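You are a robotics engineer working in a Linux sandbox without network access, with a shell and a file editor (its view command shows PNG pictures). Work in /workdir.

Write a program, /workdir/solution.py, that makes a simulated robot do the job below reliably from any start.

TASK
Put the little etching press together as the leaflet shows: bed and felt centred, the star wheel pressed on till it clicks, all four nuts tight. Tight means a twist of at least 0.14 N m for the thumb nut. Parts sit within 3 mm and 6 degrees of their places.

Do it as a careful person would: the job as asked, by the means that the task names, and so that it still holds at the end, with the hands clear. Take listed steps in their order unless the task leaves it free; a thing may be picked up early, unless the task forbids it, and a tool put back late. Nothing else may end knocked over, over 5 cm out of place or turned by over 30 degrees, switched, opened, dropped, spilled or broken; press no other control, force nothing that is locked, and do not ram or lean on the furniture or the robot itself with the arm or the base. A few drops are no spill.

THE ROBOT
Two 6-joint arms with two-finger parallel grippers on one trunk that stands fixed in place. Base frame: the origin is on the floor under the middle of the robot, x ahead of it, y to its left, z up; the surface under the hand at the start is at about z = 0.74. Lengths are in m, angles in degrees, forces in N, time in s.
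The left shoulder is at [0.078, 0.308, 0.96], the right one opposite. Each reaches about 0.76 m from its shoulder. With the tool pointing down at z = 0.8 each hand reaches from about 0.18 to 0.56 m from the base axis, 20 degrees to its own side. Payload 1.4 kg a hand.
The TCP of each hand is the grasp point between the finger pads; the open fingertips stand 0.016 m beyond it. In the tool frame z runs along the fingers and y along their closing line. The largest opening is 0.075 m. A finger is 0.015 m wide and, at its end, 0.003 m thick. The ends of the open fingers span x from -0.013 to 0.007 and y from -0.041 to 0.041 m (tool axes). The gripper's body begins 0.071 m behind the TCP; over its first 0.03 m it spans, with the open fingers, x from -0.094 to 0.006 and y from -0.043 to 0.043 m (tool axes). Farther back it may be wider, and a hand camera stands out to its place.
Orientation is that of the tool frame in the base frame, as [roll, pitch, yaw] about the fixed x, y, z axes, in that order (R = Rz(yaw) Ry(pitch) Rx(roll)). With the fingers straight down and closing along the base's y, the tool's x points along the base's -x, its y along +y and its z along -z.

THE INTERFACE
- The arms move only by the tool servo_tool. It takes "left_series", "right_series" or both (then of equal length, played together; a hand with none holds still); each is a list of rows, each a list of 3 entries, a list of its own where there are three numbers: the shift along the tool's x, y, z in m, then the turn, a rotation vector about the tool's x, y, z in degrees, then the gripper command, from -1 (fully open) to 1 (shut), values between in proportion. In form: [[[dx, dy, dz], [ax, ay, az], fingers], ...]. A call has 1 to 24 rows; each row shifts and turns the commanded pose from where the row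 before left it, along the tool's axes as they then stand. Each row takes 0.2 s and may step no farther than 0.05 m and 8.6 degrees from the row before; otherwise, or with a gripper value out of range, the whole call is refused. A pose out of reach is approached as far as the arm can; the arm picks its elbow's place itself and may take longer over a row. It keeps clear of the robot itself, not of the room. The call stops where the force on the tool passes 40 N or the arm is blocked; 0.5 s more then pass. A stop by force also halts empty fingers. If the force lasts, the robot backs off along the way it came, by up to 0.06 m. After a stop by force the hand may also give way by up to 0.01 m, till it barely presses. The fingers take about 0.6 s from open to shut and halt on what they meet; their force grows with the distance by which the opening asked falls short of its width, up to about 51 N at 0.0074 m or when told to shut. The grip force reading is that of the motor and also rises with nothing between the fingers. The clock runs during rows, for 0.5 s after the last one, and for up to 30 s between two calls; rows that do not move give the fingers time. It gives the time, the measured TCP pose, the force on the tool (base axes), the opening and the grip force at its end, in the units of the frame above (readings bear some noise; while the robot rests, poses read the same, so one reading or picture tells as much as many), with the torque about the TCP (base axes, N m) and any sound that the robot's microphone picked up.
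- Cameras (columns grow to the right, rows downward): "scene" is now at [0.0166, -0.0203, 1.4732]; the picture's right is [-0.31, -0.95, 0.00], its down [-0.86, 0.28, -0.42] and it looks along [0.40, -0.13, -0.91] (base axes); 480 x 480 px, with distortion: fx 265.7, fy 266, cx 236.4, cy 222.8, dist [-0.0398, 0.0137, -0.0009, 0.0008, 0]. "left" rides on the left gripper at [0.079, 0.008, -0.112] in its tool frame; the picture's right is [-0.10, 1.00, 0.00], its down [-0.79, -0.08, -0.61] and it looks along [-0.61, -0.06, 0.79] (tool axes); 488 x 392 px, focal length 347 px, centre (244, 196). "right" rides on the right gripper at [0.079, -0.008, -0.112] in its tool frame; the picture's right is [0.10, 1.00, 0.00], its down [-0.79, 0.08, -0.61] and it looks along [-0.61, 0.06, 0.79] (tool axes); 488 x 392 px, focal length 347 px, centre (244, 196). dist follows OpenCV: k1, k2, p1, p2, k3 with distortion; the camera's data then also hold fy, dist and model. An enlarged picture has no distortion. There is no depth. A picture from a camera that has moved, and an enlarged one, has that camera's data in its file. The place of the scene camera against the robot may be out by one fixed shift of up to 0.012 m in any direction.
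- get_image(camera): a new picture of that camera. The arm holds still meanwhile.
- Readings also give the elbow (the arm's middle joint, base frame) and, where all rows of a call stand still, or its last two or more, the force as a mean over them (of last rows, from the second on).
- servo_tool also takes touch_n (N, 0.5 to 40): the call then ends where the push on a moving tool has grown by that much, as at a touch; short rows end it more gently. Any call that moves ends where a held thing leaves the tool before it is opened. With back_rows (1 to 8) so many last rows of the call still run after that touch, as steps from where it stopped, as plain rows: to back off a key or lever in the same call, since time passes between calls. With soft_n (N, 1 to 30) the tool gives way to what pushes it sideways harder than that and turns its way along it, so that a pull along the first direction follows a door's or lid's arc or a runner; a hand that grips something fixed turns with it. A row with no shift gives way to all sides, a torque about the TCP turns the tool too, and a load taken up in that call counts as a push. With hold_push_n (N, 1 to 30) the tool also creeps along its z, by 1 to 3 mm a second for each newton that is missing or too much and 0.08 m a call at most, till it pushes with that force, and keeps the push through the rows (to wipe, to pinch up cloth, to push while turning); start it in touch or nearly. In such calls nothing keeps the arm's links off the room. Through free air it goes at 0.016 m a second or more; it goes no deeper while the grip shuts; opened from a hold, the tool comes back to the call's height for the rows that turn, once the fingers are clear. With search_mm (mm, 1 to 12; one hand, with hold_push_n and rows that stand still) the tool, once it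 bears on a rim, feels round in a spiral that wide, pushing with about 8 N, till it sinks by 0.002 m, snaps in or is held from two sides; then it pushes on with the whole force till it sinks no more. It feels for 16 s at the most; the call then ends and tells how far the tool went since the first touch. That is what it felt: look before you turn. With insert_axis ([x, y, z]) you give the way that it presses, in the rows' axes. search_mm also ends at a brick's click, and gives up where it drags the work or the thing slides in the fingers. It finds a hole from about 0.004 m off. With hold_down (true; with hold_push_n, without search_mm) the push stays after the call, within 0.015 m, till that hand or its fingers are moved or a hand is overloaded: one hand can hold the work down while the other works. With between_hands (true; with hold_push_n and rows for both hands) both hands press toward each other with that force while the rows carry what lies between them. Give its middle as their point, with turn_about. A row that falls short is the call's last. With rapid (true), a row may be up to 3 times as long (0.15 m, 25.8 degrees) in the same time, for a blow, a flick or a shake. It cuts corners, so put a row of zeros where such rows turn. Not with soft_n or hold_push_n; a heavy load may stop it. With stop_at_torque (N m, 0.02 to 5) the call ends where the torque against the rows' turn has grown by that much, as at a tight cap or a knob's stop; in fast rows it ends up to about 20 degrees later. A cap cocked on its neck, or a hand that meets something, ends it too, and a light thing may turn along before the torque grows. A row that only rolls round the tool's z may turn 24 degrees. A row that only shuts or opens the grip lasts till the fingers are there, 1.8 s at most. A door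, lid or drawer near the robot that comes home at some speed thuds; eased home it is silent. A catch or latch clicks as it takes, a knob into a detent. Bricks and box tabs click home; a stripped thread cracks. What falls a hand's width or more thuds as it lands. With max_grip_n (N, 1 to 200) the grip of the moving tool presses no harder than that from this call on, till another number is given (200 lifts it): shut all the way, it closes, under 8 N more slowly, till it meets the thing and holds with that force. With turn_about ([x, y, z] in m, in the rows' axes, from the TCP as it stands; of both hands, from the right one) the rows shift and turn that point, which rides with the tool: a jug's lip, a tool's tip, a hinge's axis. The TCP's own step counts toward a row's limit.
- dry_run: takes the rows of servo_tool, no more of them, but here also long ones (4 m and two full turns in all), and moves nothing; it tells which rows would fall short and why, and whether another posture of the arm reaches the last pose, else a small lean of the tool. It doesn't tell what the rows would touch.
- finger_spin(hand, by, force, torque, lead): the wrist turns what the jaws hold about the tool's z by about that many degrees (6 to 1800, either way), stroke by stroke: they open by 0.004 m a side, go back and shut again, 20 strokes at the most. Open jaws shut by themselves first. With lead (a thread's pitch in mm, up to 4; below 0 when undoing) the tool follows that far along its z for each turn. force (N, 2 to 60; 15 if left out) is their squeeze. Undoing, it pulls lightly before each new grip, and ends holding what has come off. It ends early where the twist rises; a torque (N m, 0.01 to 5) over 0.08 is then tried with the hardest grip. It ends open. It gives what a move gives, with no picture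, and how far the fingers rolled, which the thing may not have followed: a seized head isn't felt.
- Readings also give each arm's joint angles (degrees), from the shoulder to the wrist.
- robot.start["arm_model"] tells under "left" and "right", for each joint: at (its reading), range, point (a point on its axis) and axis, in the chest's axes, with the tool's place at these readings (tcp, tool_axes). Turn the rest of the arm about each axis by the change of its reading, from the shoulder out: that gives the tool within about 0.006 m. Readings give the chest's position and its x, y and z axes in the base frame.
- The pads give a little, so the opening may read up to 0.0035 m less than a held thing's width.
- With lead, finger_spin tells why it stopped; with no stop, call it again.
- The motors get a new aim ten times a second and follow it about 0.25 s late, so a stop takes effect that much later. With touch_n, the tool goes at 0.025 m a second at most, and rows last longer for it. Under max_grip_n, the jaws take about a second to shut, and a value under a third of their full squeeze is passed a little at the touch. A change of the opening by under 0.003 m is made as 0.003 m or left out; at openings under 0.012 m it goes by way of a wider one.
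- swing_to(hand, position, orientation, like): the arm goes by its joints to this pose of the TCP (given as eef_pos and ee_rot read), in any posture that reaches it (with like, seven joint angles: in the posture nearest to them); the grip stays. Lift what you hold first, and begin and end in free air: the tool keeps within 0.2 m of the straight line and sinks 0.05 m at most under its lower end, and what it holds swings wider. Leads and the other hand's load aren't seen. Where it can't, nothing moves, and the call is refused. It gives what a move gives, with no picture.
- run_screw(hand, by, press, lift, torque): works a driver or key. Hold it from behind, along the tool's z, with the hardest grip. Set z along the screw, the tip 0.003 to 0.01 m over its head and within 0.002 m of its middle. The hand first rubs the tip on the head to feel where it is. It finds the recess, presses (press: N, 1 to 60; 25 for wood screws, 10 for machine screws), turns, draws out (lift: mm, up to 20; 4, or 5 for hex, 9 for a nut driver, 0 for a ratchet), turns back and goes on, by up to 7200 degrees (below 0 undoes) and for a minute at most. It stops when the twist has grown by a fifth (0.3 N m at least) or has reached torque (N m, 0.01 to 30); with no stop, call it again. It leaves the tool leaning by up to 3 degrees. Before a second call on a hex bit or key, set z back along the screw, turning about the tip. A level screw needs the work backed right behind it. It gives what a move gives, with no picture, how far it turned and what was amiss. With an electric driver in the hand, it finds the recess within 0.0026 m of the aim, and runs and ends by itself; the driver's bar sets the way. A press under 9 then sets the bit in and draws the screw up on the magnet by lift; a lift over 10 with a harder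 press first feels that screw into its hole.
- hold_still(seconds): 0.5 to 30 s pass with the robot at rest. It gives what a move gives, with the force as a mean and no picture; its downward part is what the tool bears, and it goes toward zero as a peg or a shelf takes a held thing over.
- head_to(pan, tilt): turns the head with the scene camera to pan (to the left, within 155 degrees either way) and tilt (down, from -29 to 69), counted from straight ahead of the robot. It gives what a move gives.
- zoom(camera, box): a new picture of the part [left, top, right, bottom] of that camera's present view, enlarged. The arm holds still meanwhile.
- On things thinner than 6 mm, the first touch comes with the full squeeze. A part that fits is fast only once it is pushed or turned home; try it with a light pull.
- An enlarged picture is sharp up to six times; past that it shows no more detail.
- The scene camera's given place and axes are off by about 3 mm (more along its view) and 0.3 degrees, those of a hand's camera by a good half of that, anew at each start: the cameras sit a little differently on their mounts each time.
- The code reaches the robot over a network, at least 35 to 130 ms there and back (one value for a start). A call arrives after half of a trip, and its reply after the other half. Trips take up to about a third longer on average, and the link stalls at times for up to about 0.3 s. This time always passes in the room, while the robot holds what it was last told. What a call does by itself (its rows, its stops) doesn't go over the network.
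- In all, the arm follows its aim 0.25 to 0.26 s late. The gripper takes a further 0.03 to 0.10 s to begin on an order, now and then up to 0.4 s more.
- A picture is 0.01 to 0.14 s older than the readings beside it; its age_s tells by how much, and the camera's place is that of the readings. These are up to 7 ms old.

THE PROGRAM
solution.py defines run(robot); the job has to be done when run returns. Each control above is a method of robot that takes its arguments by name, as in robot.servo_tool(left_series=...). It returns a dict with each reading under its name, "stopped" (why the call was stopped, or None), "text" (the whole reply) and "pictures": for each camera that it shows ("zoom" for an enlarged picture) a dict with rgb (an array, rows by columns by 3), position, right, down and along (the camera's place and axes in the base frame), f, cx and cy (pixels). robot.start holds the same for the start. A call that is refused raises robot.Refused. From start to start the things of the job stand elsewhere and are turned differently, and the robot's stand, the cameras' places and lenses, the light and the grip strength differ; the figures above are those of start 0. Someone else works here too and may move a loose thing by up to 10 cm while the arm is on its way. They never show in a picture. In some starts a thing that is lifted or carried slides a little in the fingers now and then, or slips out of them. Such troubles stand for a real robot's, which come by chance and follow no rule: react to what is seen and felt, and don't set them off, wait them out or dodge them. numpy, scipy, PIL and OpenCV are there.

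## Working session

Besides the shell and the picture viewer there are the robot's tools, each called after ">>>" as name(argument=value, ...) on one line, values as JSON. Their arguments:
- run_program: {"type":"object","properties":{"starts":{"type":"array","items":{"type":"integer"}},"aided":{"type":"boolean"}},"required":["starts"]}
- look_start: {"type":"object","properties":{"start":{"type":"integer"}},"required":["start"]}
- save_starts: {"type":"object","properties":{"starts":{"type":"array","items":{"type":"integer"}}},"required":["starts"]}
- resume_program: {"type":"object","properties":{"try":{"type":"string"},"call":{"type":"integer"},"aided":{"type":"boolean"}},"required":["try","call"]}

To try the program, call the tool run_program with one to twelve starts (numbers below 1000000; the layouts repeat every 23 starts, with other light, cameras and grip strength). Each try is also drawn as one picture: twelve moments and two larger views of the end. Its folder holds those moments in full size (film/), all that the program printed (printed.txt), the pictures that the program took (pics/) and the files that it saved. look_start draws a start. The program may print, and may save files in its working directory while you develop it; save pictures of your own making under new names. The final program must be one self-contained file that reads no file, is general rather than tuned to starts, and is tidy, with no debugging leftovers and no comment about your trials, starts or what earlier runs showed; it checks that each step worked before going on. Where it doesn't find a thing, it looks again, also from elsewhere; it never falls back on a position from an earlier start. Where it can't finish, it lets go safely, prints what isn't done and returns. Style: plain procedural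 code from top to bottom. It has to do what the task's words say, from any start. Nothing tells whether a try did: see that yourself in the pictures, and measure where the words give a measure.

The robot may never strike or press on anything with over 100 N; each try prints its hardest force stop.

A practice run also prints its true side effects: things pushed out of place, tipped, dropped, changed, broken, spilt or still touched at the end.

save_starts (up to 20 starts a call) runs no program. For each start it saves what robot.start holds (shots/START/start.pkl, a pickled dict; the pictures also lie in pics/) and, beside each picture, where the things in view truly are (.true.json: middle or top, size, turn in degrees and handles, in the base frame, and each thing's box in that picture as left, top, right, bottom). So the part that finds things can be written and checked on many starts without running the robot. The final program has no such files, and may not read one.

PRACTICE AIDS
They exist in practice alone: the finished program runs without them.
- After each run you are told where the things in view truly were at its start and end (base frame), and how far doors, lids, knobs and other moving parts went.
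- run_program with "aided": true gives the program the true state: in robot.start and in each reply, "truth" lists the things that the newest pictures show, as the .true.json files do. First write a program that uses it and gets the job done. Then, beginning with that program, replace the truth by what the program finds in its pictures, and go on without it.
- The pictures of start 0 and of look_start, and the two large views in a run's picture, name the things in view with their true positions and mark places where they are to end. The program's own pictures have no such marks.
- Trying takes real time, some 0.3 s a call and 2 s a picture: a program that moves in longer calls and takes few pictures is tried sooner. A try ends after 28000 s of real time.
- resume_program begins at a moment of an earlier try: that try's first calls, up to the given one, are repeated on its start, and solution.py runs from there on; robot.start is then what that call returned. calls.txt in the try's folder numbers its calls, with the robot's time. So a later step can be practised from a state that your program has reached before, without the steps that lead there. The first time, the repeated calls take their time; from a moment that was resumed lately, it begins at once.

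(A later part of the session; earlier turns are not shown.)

>>> run_program(starts=[0,2,4,5,6,8,9,15])

```text
start 0: the program ran to its end; ended at 2947 s after 1505 calls; force stops 0; side effects: none; picture: runs/034_start0/film.png
truly, at the start (base frame, m): press base middle [0.382, -0.159, 0.817], turned -4.0 degrees; side cheek middle [0.555, 0.17, 0.805], turned -90.0 degrees; pressure block middle [0.381, 0.218, 0.763], turned 144.0 degrees; bridge bar middle [0.475, 0.17, 0.762], turned -90.0 degrees; guide roller middle [0.4, 0.08, 0.756], turned -90.0 degrees; side cheek middle [0.555, 0.06, 0.805], turned -90.0 degrees; pressure block middle [0.295, 0.095, 0.763], turned -94.0 degrees; bridge bar middle [0.475, 0.06, 0.762], turned -90.0 degrees; guide roller middle [0.4, 0.028, 0.756], turned -90.0 degrees; long drive roller middle [0.38, -0.327, 0.764], turned -93.0 degrees; black top roller middle [0.389, -0.389, 0.764], turned -93.0 degrees; press bed middle [0.56, -0.415, 0.762], turned -93.0 degrees; press felt middle [0.476, -0.441, 0.759], turned -93.0 degrees; star wheel middle [0.321, -0.507, 0.765], turned 99.0 degrees; thumb nut middle [0.297, 0.223, 0.756], turned 25.0 degrees; thumb nut middle [0.295, 0.171, 0.756], turned -135.0 degrees
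truly, at the end (base frame, m): press base middle [0.372, -0.092, 0.817], turned 9.0 degrees; side cheek middle [0.366, -0.054, 0.812], turned -171.0 degrees; pressure block middle [0.379, -0.129, 0.862], turned -171.0 degrees; bridge bar middle [0.378, -0.129, 0.881], turned 9.0 degrees; guide roller middle [0.295, -0.105, 0.806], turned -171.0 degrees; side cheek middle [0.379, -0.129, 0.812], turned -171.0 degrees; pressure block middle [0.366, -0.054, 0.862], turned -171.0 degrees; bridge bar middle [0.367, -0.054, 0.881], turned 10.0 degrees; long drive roller middle [0.374, -0.102, 0.798], turned 10.0 degrees; black top roller middle [0.372, -0.092, 0.843], turned 10.0 degrees; press bed middle [0.373, -0.092, 0.818], turned -169.0 degrees; press felt middle [0.371, -0.092, 0.825], turned 11.0 degrees; star wheel middle [0.385, -0.164, 0.798], turned 10.0 degrees; thumb nut middle [0.351, -0.134, 0.895], turned -64.0 degrees; thumb nut middle [0.339, -0.059, 0.895], turned -31.0 degrees; thumb nut middle [0.406, -0.125, 0.895], turned -112.0 degrees
 3 200 0.2 STOP 0.0 [-0.07  0.07 -0.07] [-0.2 -0.4 -0.3] open 22.3 [ 1.8  0.3 -1.6 -0.3  0.  -0.6] h 2.89
[1496 t2922]    see right nut True 0.76 n199 s0.9 [-0.  -0.5  0.4 -0.2 -0.  -0.9] 
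[1497 t2924]    slide right miss [ 0.1  1.   0.6  0.  -0.1 -0.1] F [ 0.2  0.7 -1.7]
[1497 t2924] checkpoint screw
[1500 t2931]    see scene base True 0.78 n633 s1.1 [-0.4 -1.1  3.1  0.  -0.1  0.3] 
[1500 t2931]    see scene cheek True 0.76 n297 s2.2 [-0.2 -0.  -1.9 -0.1  0.1 -0.1] 
[1500 t2931]    see scene cheek True 0.79 n121 s1.8 [ 2.4  0.  -3.9 -0.1  0.  -0.1] 
[1500 t2931]    see scene bridge True 0.69 n142 s3.2 [-2.8  0.7  5.9  0.  -0.3 -1. ] 
[1500 t2931]    see scene bridge True 0.80 n140 s2.4 [-0.9 -0.1  1.6 -0.  -0.7 -0.8] 
[1500 t2931]    see scene felt True 0.82 n168 s0.4 [-0.3  0.3  1.1  0.1 -0.1  0. ] 
[1500 t2931]    see scene drive False 0.82 n10 s1.5 [-2.4  0.4  3.4  0.   0.  -0.1] 
[1500 t2931]    see scene bed True 0.78 n307 s2.7 [ 0.8 -0.1 -1.3  0.4 -0.5  0.1] 
[1500 t2931] measure True bed miss [-0.3  0.1 -0.1 -0.3  0.1 -2.2] in hand  
[1503 t2939]    see right base True 0.75 n200 s3.4 [ 0.1 -0.9  3.2  0.  -0.3 -0.2] 
[1503 t2939]    see right cheek True 0.77 n192 s2.6 [ 0.1  0.1 -0.8 -0.1 -0.1 -0.2] 
[1503 t2939]    see right cheek True 0.81 n109 s2.9 [ 1.3  0.5 -0.8 -0.2  0.  -0.1] 
[1503 t2939]    see right bridge False 0.76 n24 s1.9 [-0.3  0.1  0.9  0.1 -0.2  0.1] 
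[1503 t2939]    see right bridge False 0.86 n9 s1.6 [ 1.5  0.5 -1.2 -0.  -0.  -0.1] 
[1503 t2939]    see right felt True 0.72 n185 s2.0 [-1.3 -0.2  0.3 -0.1  0.3 -0.2] 
[1503 t2939]    see right drive False 0.77 n16 s2.4 [ 2.4  0.7 -2.1 -0.1 -0.   0.1] 
[1503 t2939]    see right bed True 0.80 n248 s3.0 [-0.1 -0.  -0.3 -0.1  0.5 -0.3] 
[1503 t2939] measure True bed miss [-0.1  0.1  0.1 -0.3 -0.1 -2. ] in hand  
[1505 t2947] centre [[0.1, -0.1, 0.0], [-1.8, 0.2, 0.0]]
[1505 t2947] checkpoint trouble?
Not done: a nut is not tight
[1505 t2947] checkpoint end
[1505 t2947] END [('cheek', [-0.6, -0.7, -0.7]), ('cheek', [-0.7, 0.6, -0.2]), ('bed', [-0.1, 0.1, 0.1]), ('bridge', [-0.4, 0.8, 0.2]), ('bridge', [-0.2, 0.9, 0.6]), ('felt', [1.8, -0.2, -0.0]), ('guide', [0.7, -0.9, -1.8]), ('guide', [-0.4, 0.2, -0.2]), ('drive', [-0.9, -0.0, 2.1]), ('top', [-0.5, 1.5, 0.3]), ('wheel', [-0.1, 1.1, -0.1]), ('block', [-0.4, 0.5, -0.2]), ('block', [-0.6, -0.1, -0.0]), ('nut', [0.4, 1.2, -3.2]), ('nut', [0.1, 1.5, -2.8]), ('nut', [0.3, 1.6, -2.4]), ('nut', [-0.6, 0.1, -7.1])]
[1505 t2947] cpu 379 rss 696

start 2: the program ran to its end; ended at 1533 s after 882 calls; force stops 0; side effects: none; picture: runs/034_start2/film.png
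truly, at the start (base frame, m): press base middle [0.562, 0.009, 0.817], turned 54.0 degrees; side cheek middle [0.655, 0.32, 0.805], turned -90.0 degrees; pressure block middle [0.495, 0.35, 0.763], turned -90.0 degrees; bridge bar middle [0.575, 0.32, 0.762], turned -90.0 degrees; guide roller middle [0.5, 0.23, 0.756], turned -90.0 degrees; side cheek middle [0.655, 0.21, 0.805], turned -90.0 degrees; pressure block middle [0.495, 0.29, 0.763], turned -90.0 degrees; bridge bar middle [0.575, 0.21, 0.762], turned -90.0 degrees; guide roller middle [0.5, 0.178, 0.756], turned -90.0 degrees; long drive roller middle [0.468, -0.186, 0.764], turned -90.0 degrees; black top roller middle [0.48, -0.248, 0.764], turned -90.0 degrees; press bed middle [0.652, -0.265, 0.762], turned -90.0 degrees; press felt middle [0.57, -0.295, 0.759], turned -90.0 degrees; star wheel middle [0.46, -0.358, 0.765], turned 162.0 degrees; thumb nut middle [0.4, 0.291, 0.756], turned 18.0 degrees; thumb nut middle [0.444, 0.28, 0.756], turned 114.0 degrees
truly, at the end (base frame, m): press base middle [0.452, 0.043, 0.817], turned 60.0 degrees; side cheek middle [0.418, 0.063, 0.812], turned -120.0 degrees; pressure block middle [0.418, 0.063, 0.862], turned -120.0 degrees; bridge bar middle [0.485, 0.025, 0.881], turned 59.0 degrees; guide roller middle [0.491, 0.11, 0.806], turned -120.0 degrees; side cheek middle [0.485, 0.025, 0.812], turned -120.0 degrees; pressure block middle [0.486, 0.025, 0.862], turned -120.0 degrees; bridge bar middle [0.419, 0.062, 0.881], turned 61.0 degrees; guide roller middle [0.413, -0.025, 0.806], turned -120.0 degrees; black top roller middle [0.452, 0.044, 0.842], turned -120.0 degrees; press bed middle [0.451, 0.042, 0.818], turned -120.0 degrees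; press felt middle [0.452, 0.041, 0.825], turned -120.0 degrees; star wheel middle [0.515, 0.008, 0.798], turned 60.0 degrees; thumb nut middle [0.433, 0.087, 0.901], turned 175.0 degrees; thumb nut middle [0.455, 0.083, 0.835], turned -9.0 degrees; thumb nut middle [0.405, 0.038, 0.901], turned -119.0 degrees
2 t1506]    see scene cheek True 0.83 n263 s0.8 [ 1.   0.1 -1.3 -0.  -0.1 -0. ] 
[872 t1506]    see scene cheek False 0.66 n13 s0.5 [ 0.8  0.2 -1.3 -0.  -0.  -0. ] 
[872 t1506]    see scene bridge False 0.00 n0  
[872 t1506]    see scene bridge False 0.82 n173 s6.0 [-0.1 -0.3 -0.5 -0.6  1.8  2.2] 
[872 t1506]    see scene drive True 0.67 n33 s0.5 [-1.7 -0.1  3.   0.   0.   0.1] 
[872 t1506]    see scene nut True 0.83 n74 s3.1 [-1.5 -2.   3.2 -0.2  0.5  0.2] 
[872 t1506] measure True nut miss [-0.8 -1.7  1.3  0.2 -0.4  0. ] in hand  
[872 t1506] release 2 [('nut', array([-0.8, -1.7, -6.8,  0.2, -0.4,  0. ]))] 
[872 t1506] checkpoint nut
[872 t1506] set_aside False nut 
[872 t1506] TROUBLE no way to take the nut ['advance', 'advance', 'fetch', 'get_at']
Trouble: no way to take the nut
[872 t1506] checkpoint trouble?
[876 t1519] register nut q0.59 [ 814. -611.  750.   34.   12.   -2.] 
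[876 t1519] set_aside False nut cpu4
[876 t1519] TROUBLE no way to take the nut ['advance', 'advance', 'fetch', 'get_at']
Trouble: no way to take the nut
[876 t1519] checkpoint trouble?
[878 t1519] register nut q0.59 [ 814. -611.  750.   36.   -6.   58.] 
[878 t1519] set_aside False nut 
[878 t1519] TROUBLE no way to take the nut ['advance', 'advance', 'fetch', 'get_at']
Trouble: no way to take the nut
[878 t1519] checkpoint trouble?
[880 t1519] register nut q0.60 [ 814. -610.  750.   35.   -3.   49.] 
[880 t1519] set_aside False nut 
[880 t1519] TROUBLE no way to take the nut ['advance', 'advance', 'fetch', 'get_at']
Trouble: no way to take the nut
[880 t1519] checkpoint trouble?
[882 t1519] register nut q0.62 [ 815. -610.  750.   34.   -2.   49.] 
[882 t1519] set_aside False nut cpu3
[882 t1519] TROUBLE no way to take the nut ['advance', 'advance', 'fetch', 'get_at']
Trouble: no way to take the nut
[882 t1519] checkpoint trouble?
Not done: a nut is not in its place; a nut is not tight; a nut is not tight; a nut is not tight; a nut is not tight
[882 t1519] checkpoint end
[882 t1519] END [('cheek', [-0.7, -0.2, 0.1]), ('cheek', [-0.6, 0.8, -0.1]), ('bed', [0.6, 0.0, 0.7]), ('bridge', [-0.6, 0.3, 0.6]), ('bridge', [0.0, -0.5, -1.1]), ('felt', [1.1, 0.2, 0.9]), ('guide', [1.1, -0.7, -1.9]), ('guide', [-0.7, 0.8, -0.7]), ('drive', [-0.5, -0.1, 1.6]), ('top', [-0.6, -0.8, 1.0]), ('wheel', [0.1, -0.2, -1.8]), ('block', [-0.5, -0.3, 0.7]), ('block', [-0.6, -0.1, -0.9]), ('nut', [-0.4, -0.1, -7.7]), ('nut', [-0.3, -0.1, -7.5]), ('nut', [-0.8, -1.7, -6.8])]
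[882 t1519] cpu 285 rss 590

start 4: the program ran to its end; ended at 2220 s after 909 calls; force stops 0; side effects: none; picture: runs/034_start4/film.png
truly, at the start (base frame, m): press base middle [0.581, 0.061, 0.817], turned -132.0 degrees; side cheek middle [0.655, 0.37, 0.805], turned -90.0 degrees; pressure block middle [0.519, 0.424, 0.763], turned 149.0 degrees; bridge bar middle [0.575, 0.37, 0.762], turned -90.0 degrees; guide roller middle [0.5, 0.28, 0.756], turned -90.0 degrees; side cheek middle [0.655, 0.26, 0.805], turned -90.0 degrees; pressure block middle [0.459, 0.378, 0.763], turned 106.0 degrees; bridge bar middle [0.575, 0.26, 0.762], turned -90.0 degrees; guide roller middle [0.5, 0.228, 0.756], turned -90.0 degrees; long drive roller middle [0.471, -0.123, 0.764], turned -92.0 degrees; black top roller middle [0.481, -0.185, 0.764], turned -92.0 degrees; press bed middle [0.652, -0.207, 0.762], turned -92.0 degrees; press felt middle [0.569, -0.235, 0.759], turned -92.0 degrees; star wheel middle [0.439, -0.288, 0.765], turned -73.0 degrees; thumb nut middle [0.427, 0.426, 0.756], turned -31.0 degrees; thumb nut middle [0.418, 0.344, 0.756], turned -90.0 degrees
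truly, at the end (base frame, m): press base middle [0.458, 0.035, 0.817], turned -97.0 degrees; side cheek middle [0.497, 0.03, 0.812], turned -97.0 degrees; pressure block middle [0.519, 0.424, 0.763], turned 149.0 degrees; bridge bar middle [0.417, 0.606, 0.745], turned -61.0 degrees; guide roller middle [0.467, 0.112, 0.806], turned -97.0 degrees; side cheek middle [0.42, 0.04, 0.812], turned -97.0 degrees; pressure block middle [0.458, 0.378, 0.763], turned 106.0 degrees; bridge bar middle [0.513, 0.508, 0.745], turned -61.0 degrees; guide roller middle [0.449, -0.042, 0.806], turned -97.0 degrees; long drive roller middle [0.446, 0.037, 0.798], turned -98.0 degrees; black top roller middle [0.481, -0.185, 0.764], turned -92.0 degrees; press bed middle [0.652, -0.207, 0.762], turned -92.0 degrees; press felt middle [0.569, -0.235, 0.759], turned -92.0 degrees; star wheel middle [0.384, 0.046, 0.798], turned 82.0 degrees; thumb nut middle [0.426, 0.426, 0.756], turned -31.0 degrees; thumb nut middle [0.417, 0.344, 0.756], turned -90.0 degrees
5 n22 s1.1 [-0.1 -0.2 -1.6 -0.   0.   0. ] 
[877 t2093]    see left nut True 0.85 n56 s0.9 [ 0.2  1.3  1.8 -0.   0.  -0.2] 
[882 t2116]    see right bridge True 0.79 n80 s1.9 [ 4.3  5.5 -1.1 -0.1 -0.1 -0.1] 
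[882 t2116]    see right block True 0.71 n116 s0.8 [ 0.8  1.7 -0.8  0.   0.2 -0.1] 
[882 t2116]    see right block True 0.82 n89 s1.4 [ 3.7  5.3 -2.1 -0.2 -0.  -0.1] 
[882 t2116]    see right nut True 0.80 n56 s0.4 [ 0.   0.3 -0.  -0.   0.1 -0. ] 
[882 t2116]    see right nut True 0.84 n75 s0.6 [-0.4 -0.2  0.3  0.   0.1 -0.1] 
[882 t2116]    see right nut True 0.80 n64 s0.6 [ 0.6  1.3 -0.7  0.1 -0.   0. ] 
[882 t2116]    see right nut True 0.76 n44 s0.6 [ 1.3  3.8 -1.2 -0.2  0.1 -0. ] 
[888 t2139]    see right base True 0.74 n219 s2.8 [-2.1 -1.2 -1.8 -0.2  0.1  0.2] 
[888 t2139]    see right bed True 0.83 n195 s3.0 [ 0.5  1.9 -0.2  0.1 -0.1  0.2] 
[888 t2139]    see right felt True 0.70 n217 s1.1 [ 0.3  2.2 -1.3  1.8 -0.5  1.6] 
[888 t2139]    see right top True 0.80 n141 s3.4 [ 0.2  1.6 -1.2 -0.2  0.3 -0.4] 
[894 t2162]    see left bed True 0.83 n194 s0.7 [ 1.3 -0.2 -0.3 -0.   0.   0. ] 
[894 t2162]    see left felt True 0.79 n155 s2.9 [ 0.4 -2.3  0.7 -0.6  0.6 -0.4] 
[894 t2162]    see left top True 0.78 n168 s2.3 [ 1.9 -1.7 -2.2  0.2 -0.   0.3] 
[900 t2183]    see right base True 0.85 n47 s1.7 [-1.4 -1.7 -0.3 -0.1  0.2  0. ] 
[900 t2183]    see right bed True 0.84 n120 s1.5 [ 1.9 -0.2 -2.  -0.  -0.   0. ] 
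[900 t2183]    see right felt True 0.75 n179 s1.5 [ 0.4 -0.6 -0.4 -0.2  0.2 -0.2] 
[900 t2183]    see right top True 0.80 n126 s2.3 [ 1.6 -0.1 -3.7 -0.2 -0.1 -0.2] 
[906 t2205]    see left bed True 0.84 n193 s0.8 [ 0.8 -0.7  0.3 -0.1  0.  -0. ] 
[906 t2205]    see left felt True 0.76 n147 s1.2 [ 0.5 -0.7 -0.4 -0.1  0.1 -0.2] 
[906 t2205]    see left top True 0.76 n167 s2.5 [ 1.7 -1.8 -1.9  0.1  0.1  0.2] 
[909 t2220] TROUBLE a wheel is not to be found ['f', 'mount', 'advance', 'advance']
Trouble: a wheel is not to be found
[909 t2220] checkpoint trouble?
Not done: a wheel is not in its place; a bed is not in its place; a felt is not in its place; a top is not in its place; a block is not in its place; a bridge is not in its place; a nut is not in its place; a nut is not tight; a nut is not tight; a nut is not tight; a nut is not tight
[909 t2220] checkpoint end
[909 t2220] END [('cheek', [0.4, -0.7, 0.3]), ('cheek', [0.5, 0.4, 0.4]), ('guide', [0.5, 1.1, 0.1]), ('guide', [-0.6, 0.4, -0.5]), ('drive', [0.0, -1.8, 0.6])]
[909 t2220] cpu 326 rss 579

start 5: the program ran to its end; ended at 3689 s after 2104 calls; force stops 0; side effects: none; picture: runs/034_start5/film.png
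truly, at the start (base frame, m): press base middle [0.474, -0.121, 0.817], turned 30.0 degrees; side cheek middle [0.555, 0.22, 0.805], turned -90.0 degrees; pressure block middle [0.395, 0.25, 0.763], turned -90.0 degrees; bridge bar middle [0.475, 0.22, 0.762], turned -90.0 degrees; guide roller middle [0.4, 0.13, 0.756], turned -90.0 degrees; side cheek middle [0.555, 0.11, 0.805], turned -90.0 degrees; pressure block middle [0.282, 0.232, 0.754], turned -176.0 degrees; bridge bar middle [0.475, 0.11, 0.762], turned -90.0 degrees; guide roller middle [0.4, 0.078, 0.756], turned -90.0 degrees; long drive roller middle [0.365, -0.275, 0.764], turned -90.0 degrees; black top roller middle [0.377, -0.337, 0.764], turned -90.0 degrees; press bed middle [0.549, -0.354, 0.762], turned -90.0 degrees; press felt middle [0.467, -0.385, 0.759], turned -90.0 degrees; star wheel middle [0.357, -0.425, 0.765], turned -45.0 degrees; thumb nut middle [0.411, 0.168, 0.756], turned -72.0 degrees; thumb nut middle [0.345, 0.204, 0.756], turned 159.0 degrees
truly, at the end (base frame, m): press base middle [0.348, -0.041, 0.817], turned 16.0 degrees; side cheek middle [0.338, -0.004, 0.812], turned -164.0 degrees; pressure block middle [0.338, -0.004, 0.862], turned -164.0 degrees; bridge bar middle [0.337, -0.005, 0.883], turned -164.0 degrees; guide roller middle [0.273, -0.063, 0.806], turned -164.0 degrees; side cheek middle [0.359, -0.078, 0.812], turned -164.0 degrees; pressure block middle [0.359, -0.078, 0.862], turned 16.0 degrees; bridge bar middle [0.359, -0.078, 0.881], turned 16.0 degrees; guide roller middle [0.423, -0.02, 0.806], turned -164.0 degrees; black top roller middle [0.348, -0.042, 0.842], turned 16.0 degrees; press bed middle [0.348, -0.041, 0.818], turned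 -164.0 degrees; press felt middle [0.349, -0.041, 0.825], turned 16.0 degrees; star wheel middle [0.369, -0.111, 0.798], turned -163.0 degrees; thumb nut middle [0.386, -0.07, 0.901], turned 100.0 degrees; thumb nut middle [0.364, 0.003, 0.9], turned -13.0 degrees; thumb nut middle [0.311, -0.013, 0.9], turned 93.0 degrees
 False 0.00 n0  
[2079 t3624]    see scene bridge True 0.84 n34 s2.5 [-7.3 -0.8 14.4 -0.8  2.6 -0.3] 
[2079 t3624]    see scene drive False 0.00 n0  
[2079 t3624]    see scene nut False 0.00 n0  
[2079 t3624] measure True nut miss [ 0.4 -0.4 -0.3 -0.1 -0.1  0. ] in hand  
[2079 t3624] release 2 [('nut', array([ 0.4, -0.4, -8.1, -0.1, -0.1,  0. ]))] 
[2079 t3624] checkpoint nut
[2086 t3653]    see right nut True 0.74 n185 s2.1 [ 0.3  2.6  5.  -0.  -0.3  0.6] 
[2087 t3654]    slide right miss [-1.4 -0.8  3.4 -0.2  0.3  0.1] F [-0.8 -1.3  0. ]
[2088 t3657] arrive [-5.3 -2.5  0.4 -0.9  0.6  0.4] 
[2089 t3657]    see right nut True 0.76 n202 s1.1 [-0.4 -0.2  2.4  0.  -0.2 -0. ] 
[2090 t3659] arrive [-0.7 -0.3  0.1  0.3  0.  -0.4] 
[2091 t3661]    slide right miss [ 0.5 -0.3 -0.7 -0.2 -0.2 -0.1] F [-0.4 -0.2  0.6]
[2092 t3663] grip nut right True cost 12.4 open 22.6 hold [ -3.  11.   9.  96. -74.  68.] lean 20 
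[2093 t3665]    slide right miss [-0.2 -0.3  6.2  0.  -0.  -0.1] F [ 0.6  0.3 -1.6]
[2094 t3665]    see right nut True 0.74 n167 s1.8 [-1.2 -0.5  1.3 -2.6 -1.3  0.5] 
[2098 t3678]    see right nut True 0.75 n167 s0.6 [ 0.2  0.6  0.4  0.2  0.1 -0.1] 
[2099 t3679]    slide right miss [ 0.3  1.9  0.3 -0.2 -0.2  0.2] F [-3.5  1.9  1.2]
[2100 t3681]   STOP servo_tool stopped in row 7 (right hand): touch
[2100 t3681]    slide right miss [ 0.4  3.  -6.6  0.3 -0.6 -0. ] F [-1.2  1.6  1.8]
[2102 t3684]    slide right miss [ 0.6 -1.7  4.2 -0.2 -0.3 -0.1] F [ 0.4 -0.2 -2.3]
[2103 t3684]    see right nut True 0.71 n219 s3.5 [ 1.9  2.3  4.6  1.4  8.9 -0.6] 
[2103 t3684] put_down [ 372. -584.  752.   16.  119.  119.] 
[2103 t3684] set_aside True nut cpu7
[2103 t3684] checkpoint nut
[2103 t3684] TROUBLE no headway with the nut ['attempt', 'attempt', 'f', 'mount']
Trouble: no headway with the nut
[2103 t3684] checkpoint trouble?
Not done: a nut is not in its place; a nut is not tight; a nut is not tight; a nut is not tight; a nut is not tight
[2104 t3689] checkpoint end
[2104 t3689] END [('cheek', [0.2, -0.9, -0.2]), ('cheek', [-0.2, 0.7, -0.1]), ('bed', [-1.5, 0.5, 1.4]), ('bridge', [0.3, 0.1, -0.3]), ('bridge', [2.1, -2.1, -8.4]), ('felt', [0.1, 0.1, -0.0]), ('guide', [-0.2, 0.2, -0.7]), ('guide', [1.5, -0.9, -1.6]), ('drive', [-0.1, -1.4, 1.7]), ('top', [-0.5, 0.3, 0.3]), ('wheel', [0.4, 0.6, 0.1]), ('block', [0.6, -1.1, -0.1]), ('block', [-0.7, 0.1, 0.3]), ('nut', [0.1, -0.3, -8.1]), ('nut', [0.5, 0.1, -8.0]), ('nut', [0.4, -0.4, -8.1])]
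[2104 t3689] cpu 723 rss 611

start 6: the program ran to its end; ended at 1248 s after 690 calls; force stops 0; side effects: none; picture: runs/034_start6/film.png
truly, at the start (base frame, m): press base middle [0.538, -0.057, 0.817], turned -84.0 degrees; side cheek middle [0.655, 0.27, 0.805], turned -90.0 degrees; pressure block middle [0.533, 0.282, 0.763], turned -109.0 degrees; bridge bar middle [0.575, 0.27, 0.762], turned -90.0 degrees; guide roller middle [0.5, 0.18, 0.756], turned -90.0 degrees; side cheek middle [0.655, 0.16, 0.805], turned -90.0 degrees; pressure block middle [0.53, 0.242, 0.763], turned 127.0 degrees; bridge bar middle [0.429, 0.145, 0.754], turned 97.0 degrees; guide roller middle [0.5, 0.128, 0.756], turned -90.0 degrees; long drive roller middle [0.468, -0.236, 0.764], turned -90.0 degrees; black top roller middle [0.48, -0.298, 0.764], turned -90.0 degrees; press bed middle [0.652, -0.315, 0.762], turned -90.0 degrees; press felt middle [0.57, -0.345, 0.759], turned -90.0 degrees; star wheel middle [0.419, -0.397, 0.765], turned 168.0 degrees; thumb nut middle [0.482, 0.344, 0.75], turned 70.0 degrees; thumb nut middle [0.532, 0.344, 0.749], turned -46.0 degrees
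truly, at the end (base frame, m): press base middle [0.418, -0.045, 0.817], turned -102.0 degrees; side cheek middle [0.456, -0.053, 0.812], turned -102.0 degrees; pressure block middle [0.533, 0.282, 0.763], turned -109.0 degrees; bridge bar middle [0.575, 0.27, 0.762], turned -90.0 degrees; guide roller middle [0.435, 0.03, 0.806], turned -102.0 degrees; side cheek middle [0.38, -0.036, 0.812], turned -102.0 degrees; pressure block middle [0.53, 0.242, 0.763], turned 127.0 degrees; bridge bar middle [0.429, 0.145, 0.754], turned 97.0 degrees; guide roller middle [0.402, -0.121, 0.806], turned -102.0 degrees; long drive roller middle [0.408, -0.043, 0.798], turned -102.0 degrees; black top roller middle [0.48, -0.298, 0.764], turned -90.0 degrees; press bed middle [0.696, -0.315, 0.755], turned -90.0 degrees; press felt middle [0.463, -0.475, 0.742], turned -177.0 degrees; star wheel middle [0.347, -0.03, 0.798], turned 78.0 degrees; thumb nut middle [0.482, 0.344, 0.75], turned 70.0 degrees; thumb nut middle [0.532, 0.344, 0.749], turned -47.0 degrees
1239] set_aside False bed 
[687 t1239] TROUBLE no way to take the bed ['advance', 'advance', 'fetch', 'get_at']
Trouble: no way to take the bed
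[687 t1239] checkpoint trouble?
[688 t1239]    see scene base True 0.72 n151 s1.6 [-9.7  1.8 17.1 -0.1 -0.1 -0.1] 
[688 t1239]    see scene felt True 0.85 n160 s1.4 [ 5.6 -5.9 -8.6  0.1  0.1  0.1] 
[688 t1239]    see scene top True 0.80 n107 s0.8 [ 5.8 -4.2 -9.7 -0.  -0.3  0. ] 
[688 t1239] register bed q0.71 [ 673. -333.  761.    8.   11.   85.] 
[688 t1239] set_aside False bed 
[688 t1239] draw_nearer False [ 673. -333.  761.    8.   11.   85.] 
[688 t1239] set_aside False bed 
[688 t1239] TROUBLE no way to take the bed ['advance', 'advance', 'fetch', 'get_at']
Trouble: no way to take the bed
[688 t1239] checkpoint trouble?
[689 t1239]    see scene base True 0.72 n152 s1.8 [-10.3   1.9  18.   -0.1  -0.1  -0.1] 
[689 t1239]    see scene felt True 0.85 n158 s1.1 [ 5.5 -6.1 -9.   0.   0.1  0. ] 
[689 t1239]    see scene top True 0.81 n96 s0.4 [ 4.2 -3.1 -7.2  0.  -0.  -0.1] 
[689 t1239] register bed q0.69 [ 674. -334.  760.    8.   10.   85.] 
[689 t1239] set_aside False bed 
[689 t1239] draw_nearer False [ 674. -334.  760.    8.   10.   85.] 
[689 t1239] set_aside False bed 
[689 t1239] TROUBLE no way to take the bed ['advance', 'advance', 'fetch', 'get_at']
Trouble: no way to take the bed
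[689 t1239] checkpoint trouble?
[690 t1239]    see scene base True 0.70 n151 s1.7 [-10.4   1.9  18.3  -0.   -0.1  -0.1] 
[690 t1239]    see scene felt True 0.85 n159 s0.8 [ 5.4 -6.2 -9.3  0.   0.1  0. ] 
[690 t1239]    see scene top True 0.80 n97 s0.6 [ 4.2 -3.  -7.2  0.  -0.  -0.1] 
[690 t1239] register bed q0.69 [ 672. -334.  762.    9.   10.   86.] 
[690 t1239] set_aside False bed 
[690 t1239] draw_nearer False [ 672. -334.  762.    9.   10.   86.] 
[690 t1239] set_aside False bed 
[690 t1239] TROUBLE no way to take the bed ['advance', 'advance', 'fetch', 'get_at']
Trouble: no way to take the bed
[690 t1239] checkpoint trouble?
Not done: a bed is not in its place; a felt is not in its place; a top is not in its place; a block is not in its place; a bridge is not in its place; a nut is not in its place; a nut is not tight; a nut is not tight; a nut is not tight; a nut is not tight
[690 t1239] checkpoint end
[690 t1239] END [('cheek', [-0.5, -0.3, 0.2]), ('cheek', [-0.5, -1.6, 0.3]), ('guide', [-0.5, -0.1, -0.4]), ('guide', [0.2, 0.5, -0.1]), ('drive', [0.3, 0.7, 0.3]), ('wheel', [-1.0, -0.5, -1.1])]
[690 t1239] cpu 236 rss 510

start 8: the program ran to its end; ended at 2525 s after 972 calls; force stops 0; side effects: none; picture: runs/034_start8/film.png
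truly, at the start (base frame, m): press base middle [0.531, -0.079, 0.817], turned -10.0 degrees; side cheek middle [0.655, 0.27, 0.805], turned -90.0 degrees; pressure block middle [0.528, 0.291, 0.763], turned 86.0 degrees; bridge bar middle [0.575, 0.27, 0.762], turned -90.0 degrees; guide roller middle [0.5, 0.18, 0.756], turned -90.0 degrees; side cheek middle [0.655, 0.16, 0.805], turned -90.0 degrees; pressure block middle [0.414, 0.256, 0.763], turned -27.0 degrees; bridge bar middle [0.575, 0.16, 0.762], turned -90.0 degrees; guide roller middle [0.5, 0.128, 0.756], turned -90.0 degrees; long drive roller middle [0.451, -0.228, 0.764], turned -89.0 degrees; black top roller middle [0.464, -0.289, 0.764], turned -89.0 degrees; press bed middle [0.636, -0.303, 0.762], turned -89.0 degrees; press felt middle [0.555, -0.335, 0.759], turned -89.0 degrees; star wheel middle [0.446, -0.377, 0.765], turned -44.0 degrees; thumb nut middle [0.436, 0.33, 0.756], turned -161.0 degrees; thumb nut middle [0.4, 0.169, 0.756], turned -70.0 degrees
truly, at the end (base frame, m): press base middle [0.444, -0.026, 0.817], turned -75.0 degrees; side cheek middle [0.481, -0.016, 0.812], turned -75.0 degrees; pressure block middle [0.481, -0.016, 0.862], turned -76.0 degrees; bridge bar middle [0.575, 0.27, 0.762], turned -90.0 degrees; guide roller middle [0.424, 0.049, 0.806], turned -76.0 degrees; side cheek middle [0.406, -0.035, 0.812], turned -76.0 degrees; pressure block middle [0.438, 0.088, 0.763], turned -71.0 degrees; bridge bar middle [0.575, 0.16, 0.762], turned -90.0 degrees; guide roller middle [0.463, -0.101, 0.806], turned -75.0 degrees; black top roller middle [0.443, -0.026, 0.842], turned -75.0 degrees; press bed middle [0.443, -0.025, 0.818], turned 105.0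 degrees; press felt middle [0.443, -0.025, 0.825], turned -76.0 degrees; star wheel middle [0.373, -0.044, 0.798], turned 105.0 degrees; thumb nut middle [0.436, 0.33, 0.756], turned -161.0 degrees; thumb nut middle [0.4, 0.169, 0.756], turned -70.0 degrees; thumb nut middle [0.491, 0.332, 0.756], turned 62.0 degrees

[928 t2344]    see left base True 0.74 n352 s1.2 [ 0.4  0.3  1.4 -0.1 -0.1  0.1] 
[932 t2357]    see right base True 0.81 n166 s1.9 [-0.8 -2.3 -0.4 -0.1  0.   0.1] 
[937 t2378]    see left nut True 0.73 n43 s0.9 [ 1.8 -6.  -0.4  0.   0.  -0. ] 
[947 t2421]    see left nut True 0.73 n42 s1.0 [ 0.9 -5.1 -0.1  0.1  0.  -0. ] 
[953 t2445]    see left bridge True 0.84 n115 s2.3 [-1.3  1.2 -1.1  0.2  0.1 -0.1] 
[953 t2445]    see left bridge True 0.86 n131 s1.6 [-0.6  0.1  0.1  0.1 -0.1 -0.2] 
[953 t2445]    see left nut True 0.85 n64 s0.3 [-0.   0.1 -0.1 -0.  -0.   0.2] 
[953 t2445]    see left nut True 0.86 n48 s0.3 [-0.  -0.4  0.8  0.   0.  -0.1] 
[959 t2467]    see right bridge True 0.82 n79 s1.2 [ 2.9  1.7 -1.3 -0.   0.1  0. ] 
[959 t2467]    see right bridge True 0.84 n111 s1.1 [ 1.6  0.1 -0.7 -0.1  0.2  0. ] 
[959 t2467]    see right nut True 0.85 n59 s0.5 [ 0.5  0.6 -0.2 -0.1  0.1  0. ] 
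[959 t2467]    see right nut True 0.84 n59 s0.7 [-0.2 -0.1  0.3 -0.   0.1  0. ] 
[964 t2488]    see left base True 0.74 n251 s2.0 [-0.1  2.8  0.6  0.2  0.   0.1] 
[964 t2488]    see left bridge True 0.85 n148 s1.6 [ 1.2 -0.8 -1.7 -0.  -0.1 -0.2] 
[964 t2488]    see left bridge False 0.81 n16 s0.6 [-0.2  0.1  0.   0.  -0.  -0. ] 
[964 t2488]    see left nut True 0.86 n74 s0.4 [-0.1  0.1  0.3 -0.   0.   0.1] 
[969 t2509]    see right base False 0.44 n49 s1.0 [-0.7 -0.  -0.5  0.   0.1 -0. ] 
[969 t2509]    see right bridge True 0.83 n68 s1.3 [ 3.2  0.9 -0.6  0.   0.  -0.1] 
[969 t2509]    see right bridge True 0.84 n106 s1.3 [ 2.2  0.2 -0.9 -0.1  0.2  0. ] 
[969 t2509]    see right nut True 0.86 n44 s0.6 [-0.7 -0.2  0.7  0.1  0.   0. ] 
[969 t2509]    see right nut True 0.83 n58 s0.5 [ 1.1  1.  -0.5  0.   0.1 -0. ] 
[969 t2509]    see right nut True 0.84 n59 s0.5 [-0.4 -0.6  0.4  0.   0.1  0. ] 
[972 t2524] TROUBLE a block is not to be found ['f', 'mount', 'advance', 'advance']
Trouble: a block is not to be found
[972 t2524] checkpoint trouble?
Not done: a block is not in its place; a bridge is not in its place; a nut is not in its place; a nut is not tight; a nut is not tight; a nut is not tight; a nut is not tight
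[972 t2524] checkpoint end
[972 t2524] END [('cheek', [-0.5, -1.0, 0.1]), ('cheek', [-0.2, 0.0, 0.3]), ('bed', [2.7, -0.9, -2.4]), ('felt', [-1.2, 0.3, 0.4]), ('guide', [0.6, 0.6, 0.2]), ('guide', [-0.3, 0.3, -0.2]), ('drive', [-0.4, -1.4, 1.7]), ('top', [-0.2, 1.2, 0.3]), ('wheel', [-0.4, -0.3, -0.4]), ('block', [0.4, -0.0, -0.3])]
[972 t2524] cpu 332 rss 632

start 9: the program ran to its end; ended at 999 s after 566 calls; force stops 1, the hardest at 40 N; side effects: none; picture: runs/034_start9/film.png
truly, at the start (base frame, m): press base middle [0.553, 0.027, 0.817], turned 90.0 degrees; side cheek middle [0.655, 0.37, 0.805], turned -90.0 degrees; pressure block middle [0.495, 0.4, 0.763], turned -90.0 degrees; bridge bar middle [0.546, 0.41, 0.754], turned 111.0 degrees; guide roller middle [0.5, 0.28, 0.756], turned -90.0 degrees; side cheek middle [0.655, 0.26, 0.805], turned -90.0 degrees; pressure block middle [0.457, 0.42, 0.763], turned 176.0 degrees; bridge bar middle [0.575, 0.26, 0.762], turned -90.0 degrees; guide roller middle [0.5, 0.228, 0.756], turned -90.0 degrees; long drive roller middle [0.468, -0.136, 0.764], turned -90.0 degrees; black top roller middle [0.48, -0.198, 0.764], turned -90.0 degrees; press bed middle [0.652, -0.215, 0.762], turned -90.0 degrees; press felt middle [0.57, -0.245, 0.759], turned -90.0 degrees; star wheel middle [0.46, -0.285, 0.765], turned -45.0 degrees; thumb nut middle [0.5, 0.335, 0.756], turned -105.0 degrees; thumb nut middle [0.383, 0.24, 0.751], turned -161.0 degrees
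truly, at the end (base frame, m): press base middle [0.441, 0.07, 0.817], turned 33.0 degrees; side cheek middle [0.463, 0.038, 0.812], turned -146.0 degrees; pressure block middle [0.495, 0.401, 0.763], turned -90.0 degrees; bridge bar middle [0.546, 0.411, 0.754], turned 111.0 degrees; guide roller middle [0.466, 0.113, 0.763], turned -160.0 degrees; side cheek middle [0.42, 0.101, 0.812], turned -148.0 degrees; pressure block middle [0.456, 0.421, 0.763], turned 177.0 degrees; bridge bar middle [0.575, 0.262, 0.762], turned -90.0 degrees; guide roller middle [0.507, 0.112, 0.806], turned -147.0 degrees; long drive roller middle [0.468, -0.136, 0.764], turned -90.0 degrees; black top roller middle [0.48, -0.198, 0.764], turned -90.0 degrees; press bed middle [0.652, -0.215, 0.762], turned -90.0 degrees; press felt middle [0.57, -0.245, 0.759], turned -90.0 degrees; star wheel middle [0.46, -0.285, 0.765], turned -45.0 degrees; thumb nut middle [0.5, 0.336, 0.756], turned -105.0 degrees; thumb nut middle [0.383, 0.241, 0.751], turned -158.0 degrees
n69 s0.4 [ 2.4  3.  -4.6  0.3 -0.4 -0. ] 
[551 t925]    see scene nut True 0.76 n68 s0.5 [-2.9 -1.8  5.5 -0.1  0.  -0.1] 
[552 t952]   TEXT servo_tool stops so far: 1, the hardest at 40 N
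[553 t955]   TEXT servo_tool stops so far: 1, the hardest at 40 N
[554 t955]    see right bed True 0.86 n62 s2.2 [ 0.5 -1.7 -2.2 -0.1  0.  -0.1] 
[555 t961]   TEXT servo_tool stops so far: 1, the hardest at 40 N
[556 t964]   TEXT servo_tool stops so far: 1, the hardest at 40 N
[557 t969]   TEXT servo_tool stops so far: 1, the hardest at 40 N
[558 t973]   TEXT servo_tool stops so far: 1, the hardest at 40 N
[559 t973]    see right bed True 0.86 n73 s3.0 [ 1.  -3.6 -0.  -0.  -0.1 -0.2] 
[560 t978]   TEXT servo_tool stops so far: 1, the hardest at 40 N
[561 t982]   TEXT servo_tool stops so far: 1, the hardest at 40 N
[562 t988]   TEXT servo_tool stops so far: 1, the hardest at 40 N
[563 t990]   TEXT servo_tool stops so far: 1, the hardest at 40 N
[564 t990]    see left base True 0.75 n544 s1.8 [-0.6  0.8  0.9 -0.  -0.   0.3] 
[564 t990]    see left bed True 0.80 n99 s1.5 [ 1.5  0.3 -0.2  0.  -0.1  0. ] 
[564 t990]    see left bridge True 0.82 n43 s0.9 [ 4.   3.9 -4.5  0.  -0.   0. ] 
[564 t990]    see left bridge True 0.84 n60 s1.0 [ 3.8  2.3 -2.9 -0.1 -0.   0. ] 
[564 t990]    see left drive True 0.76 n130 s1.9 [ 1.9 -1.4 -2.7 -0.3  0.1  0.3] 
[564 t990]    see left nut True 0.83 n39 s1.0 [-2.1 -2.7  2.  -0.1  0.  -0. ] 
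[564 t990]    see left nut True 0.82 n51 s0.7 [ 1.3  1.2 -2.1  0.   0.2 -0.1] 
[564 t990]    see left nut True 0.77 n47 s0.5 [-0.5 -0.7  0.5 -0.  -0.  -0. ] 
[564 t990] register guide q0.81 [479.  97. 763.  -0.  -0.  18.] 
[565 t997]   TEXT servo_tool stops so far: 1, the hardest at 40 N
[566 t999]   TEXT servo_tool stops so far: 1, the hardest at 40 N
[566 t999] set_aside False guide cpu7
[566 t999] TROUBLE no way to take the guide ['advance', 'advance', 'fetch', 'get_at']
Trouble: no way to take the guide
[566 t999] checkpoint trouble?
Not done: a guide is not in its place; a drive is not in its place; a wheel is not in its place; a bed is not in its place; a felt is not in its place; a top is not in its place; a block is not in its place; a bridge is not in its place; a nut is not in its place; the wheel has not clicked; a nut is not tight; a nut is not tight; a nut is not tight; a nut is not tight
[566 t999] checkpoint end
[566 t999] END [('cheek', [-0.4, 0.5, -0.2]), ('cheek', [0.1, 0.7, 0.2]), ('guide', [-1.6, -0.6, -1.0])]
[566 t999] cpu 230 rss 642

start 15: the program ran to its end; ended at 911 s after 447 calls; force stops 0; side effects: none; picture: runs/034_start15/film.png
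truly, at the start (base frame, m): press base middle [0.577, 0.012, 0.817], turned -169.0 degrees; side cheek middle [0.655, 0.37, 0.805], turned -90.0 degrees; pressure block middle [0.544, 0.411, 0.763], turned -125.0 degrees; bridge bar middle [0.528, 0.352, 0.754], turned 12.0 degrees; guide roller middle [0.5, 0.28, 0.756], turned -90.0 degrees; side cheek middle [0.655, 0.26, 0.805], turned -90.0 degrees; pressure block middle [0.453, 0.348, 0.763], turned 180.0 degrees; bridge bar middle [0.575, 0.26, 0.762], turned -90.0 degrees; guide roller middle [0.5, 0.228, 0.756], turned -90.0 degrees; long drive roller middle [0.469, -0.136, 0.764], turned -90.0 degrees; black top roller middle [0.48, -0.198, 0.764], turned -90.0 degrees; press bed middle [0.652, -0.215, 0.762], turned -90.0 degrees; press felt middle [0.57, -0.245, 0.759], turned -90.0 degrees; star wheel middle [0.411, -0.319, 0.765], turned 48.0 degrees; thumb nut middle [0.415, 0.431, 0.756], turned 36.0 degrees; thumb nut middle [0.418, 0.344, 0.756], turned -90.0 degrees
truly, at the end (base frame, m): press base middle [0.408, 0.058, 0.817], turned -103.0 degrees; side cheek middle [0.371, 0.067, 0.812], turned -103.0 degrees; pressure block middle [0.544, 0.411, 0.763], turned -125.0 degrees; bridge bar middle [0.528, 0.352, 0.754], turned 12.0 degrees; guide roller middle [0.392, -0.018, 0.806], turned -103.0 degrees; side cheek middle [0.446, 0.05, 0.812], turned -103.0 degrees; pressure block middle [0.453, 0.348, 0.763], turned 180.0 degrees; bridge bar middle [0.575, 0.26, 0.762], turned -90.0 degrees; guide roller middle [0.425, 0.134, 0.806], turned -103.0 degrees; long drive roller middle [0.398, 0.061, 0.798], turned -103.0 degrees; black top roller middle [0.48, -0.198, 0.764], turned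 -90.0 degrees; press bed middle [0.652, -0.215, 0.762], turned -90.0 degrees; press felt middle [0.57, -0.245, 0.759], turned -90.0 degrees; star wheel middle [0.435, -0.324, 0.765], turned 50.0 degrees; thumb nut middle [0.415, 0.431, 0.756], turned 36.0 degrees; thumb nut middle [0.418, 0.344, 0.756], turned -90.0 degrees
0.74 n466 s0.7 [ 0.5  0.   0.7 -1.3  0.2  0.1] 
[417 t842] put_down [ 418. -349.  749.   -1.    1.   47.] 
[423 t858]    see right wheel True 0.74 n489 s0.3 [-0.2  0.5 -0.1  0.1 -0.   0.1] 
[424 t859]    slide right miss [-0.6  0.5 -0.6  0.1 -0.  -0.2] F [ 0.9  0.1 -1.3]
[425 t861] arrive [-1.9  1.  -1.2  0.3  0.3 -0.1] 
[426 t861]    see right wheel True 0.74 n514 s1.5 [ 0.3 -0.9 -0.2 -0.1  0.1 -0.1] 
[427 t864] arrive [ 0.3  0.5  0.1  0.  -0.1 -0.1] 
[428 t866]    slide right miss [-0.3  0.5 -0.   0.1  0.  -0.1] F [-0.4 -0.5  2.5]
[429 t867] grip wheel right True cost 15.6 open 20.4 hold [ -6.   6.  30.  47. 113. -27.] lean 60 
[430 t869]    slide right miss [-0.   0.7  0.7 -0.1 -0.1  0.1] F [ 0.4  1.2 -3.9]
[431 t869]    see right wheel True 0.75 n378 s1.0 [ 0.1 -0.8  0.3  0.6  0.1 -0.4] 
[434 t882]   TEXT servo_tool right hand out of reach, approached as far as the arm can: row 3 (row 3: the arm would meet the robot's body; short by 0.006 m and 0.0 degrees)
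[435 t883]   TEXT servo_tool right hand out of reach, approached as far as the arm can: row 1 (row 1: the arm would meet the robot's body; short by 0.014 m and 1.0 degrees)
[436 t884]   TEXT servo_tool right hand out of reach, approached as far as the arm can: row 1 (row 1: the arm would meet the robot's body; short by 0.015 m and 1.0 degrees)
[436 t884] TROUBLE the right arm was held up: fell short ['advance', 'advance', 'insert', 'travel']
Trouble: the right arm was held up: fell short
[436 t884] checkpoint trouble?
[440 t898]    see right wheel True 0.75 n380 s1.3 [ 0.2 -0.1  0.  -0.2  0.   0.1] 
[441 t899]    slide right miss [ 0.6  0.5 -0.5  0.  -0.5  0. ] F [-0.1  0.1  1.9]
[442 t901]    slide right miss [-3.1  0.6 -3.7  0.3  1.1  0. ] F [-1.5 -0.5  4.3]
[444 t904]    slide right miss [-2.5  0.3 -2.4  0.1  0.8 -0. ] F [-0.3  0.5 -3.8]
[445 t904]    see right wheel True 0.75 n449 s0.7 [-0.  -0.8  0.5 -1.2  0.2 -0. ] 
[445 t904] put_down [ 422. -349.  749.   -1.    1.   47.] 
Not done: a wheel is not in its place; a bed is not in its place; a felt is not in its place; a top is not in its place; a block is not in its place; a bridge is not in its place; a nut is not in its place; the wheel has not clicked; a nut is not tight; a nut is not tight; a nut is not tight; a nut is not tight
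[447 t911] checkpoint end
[447 t911] END [('cheek', [0.2, -0.0, 0.2]), ('cheek', [-0.4, -1.7, 0.6]), ('guide', [-0.8, -0.3, -0.9]), ('guide', [0.6, 1.1, 0.1]), ('drive', [0.2, -0.4, 0.3])]
[447 t911] cpu 155 rss 501
```

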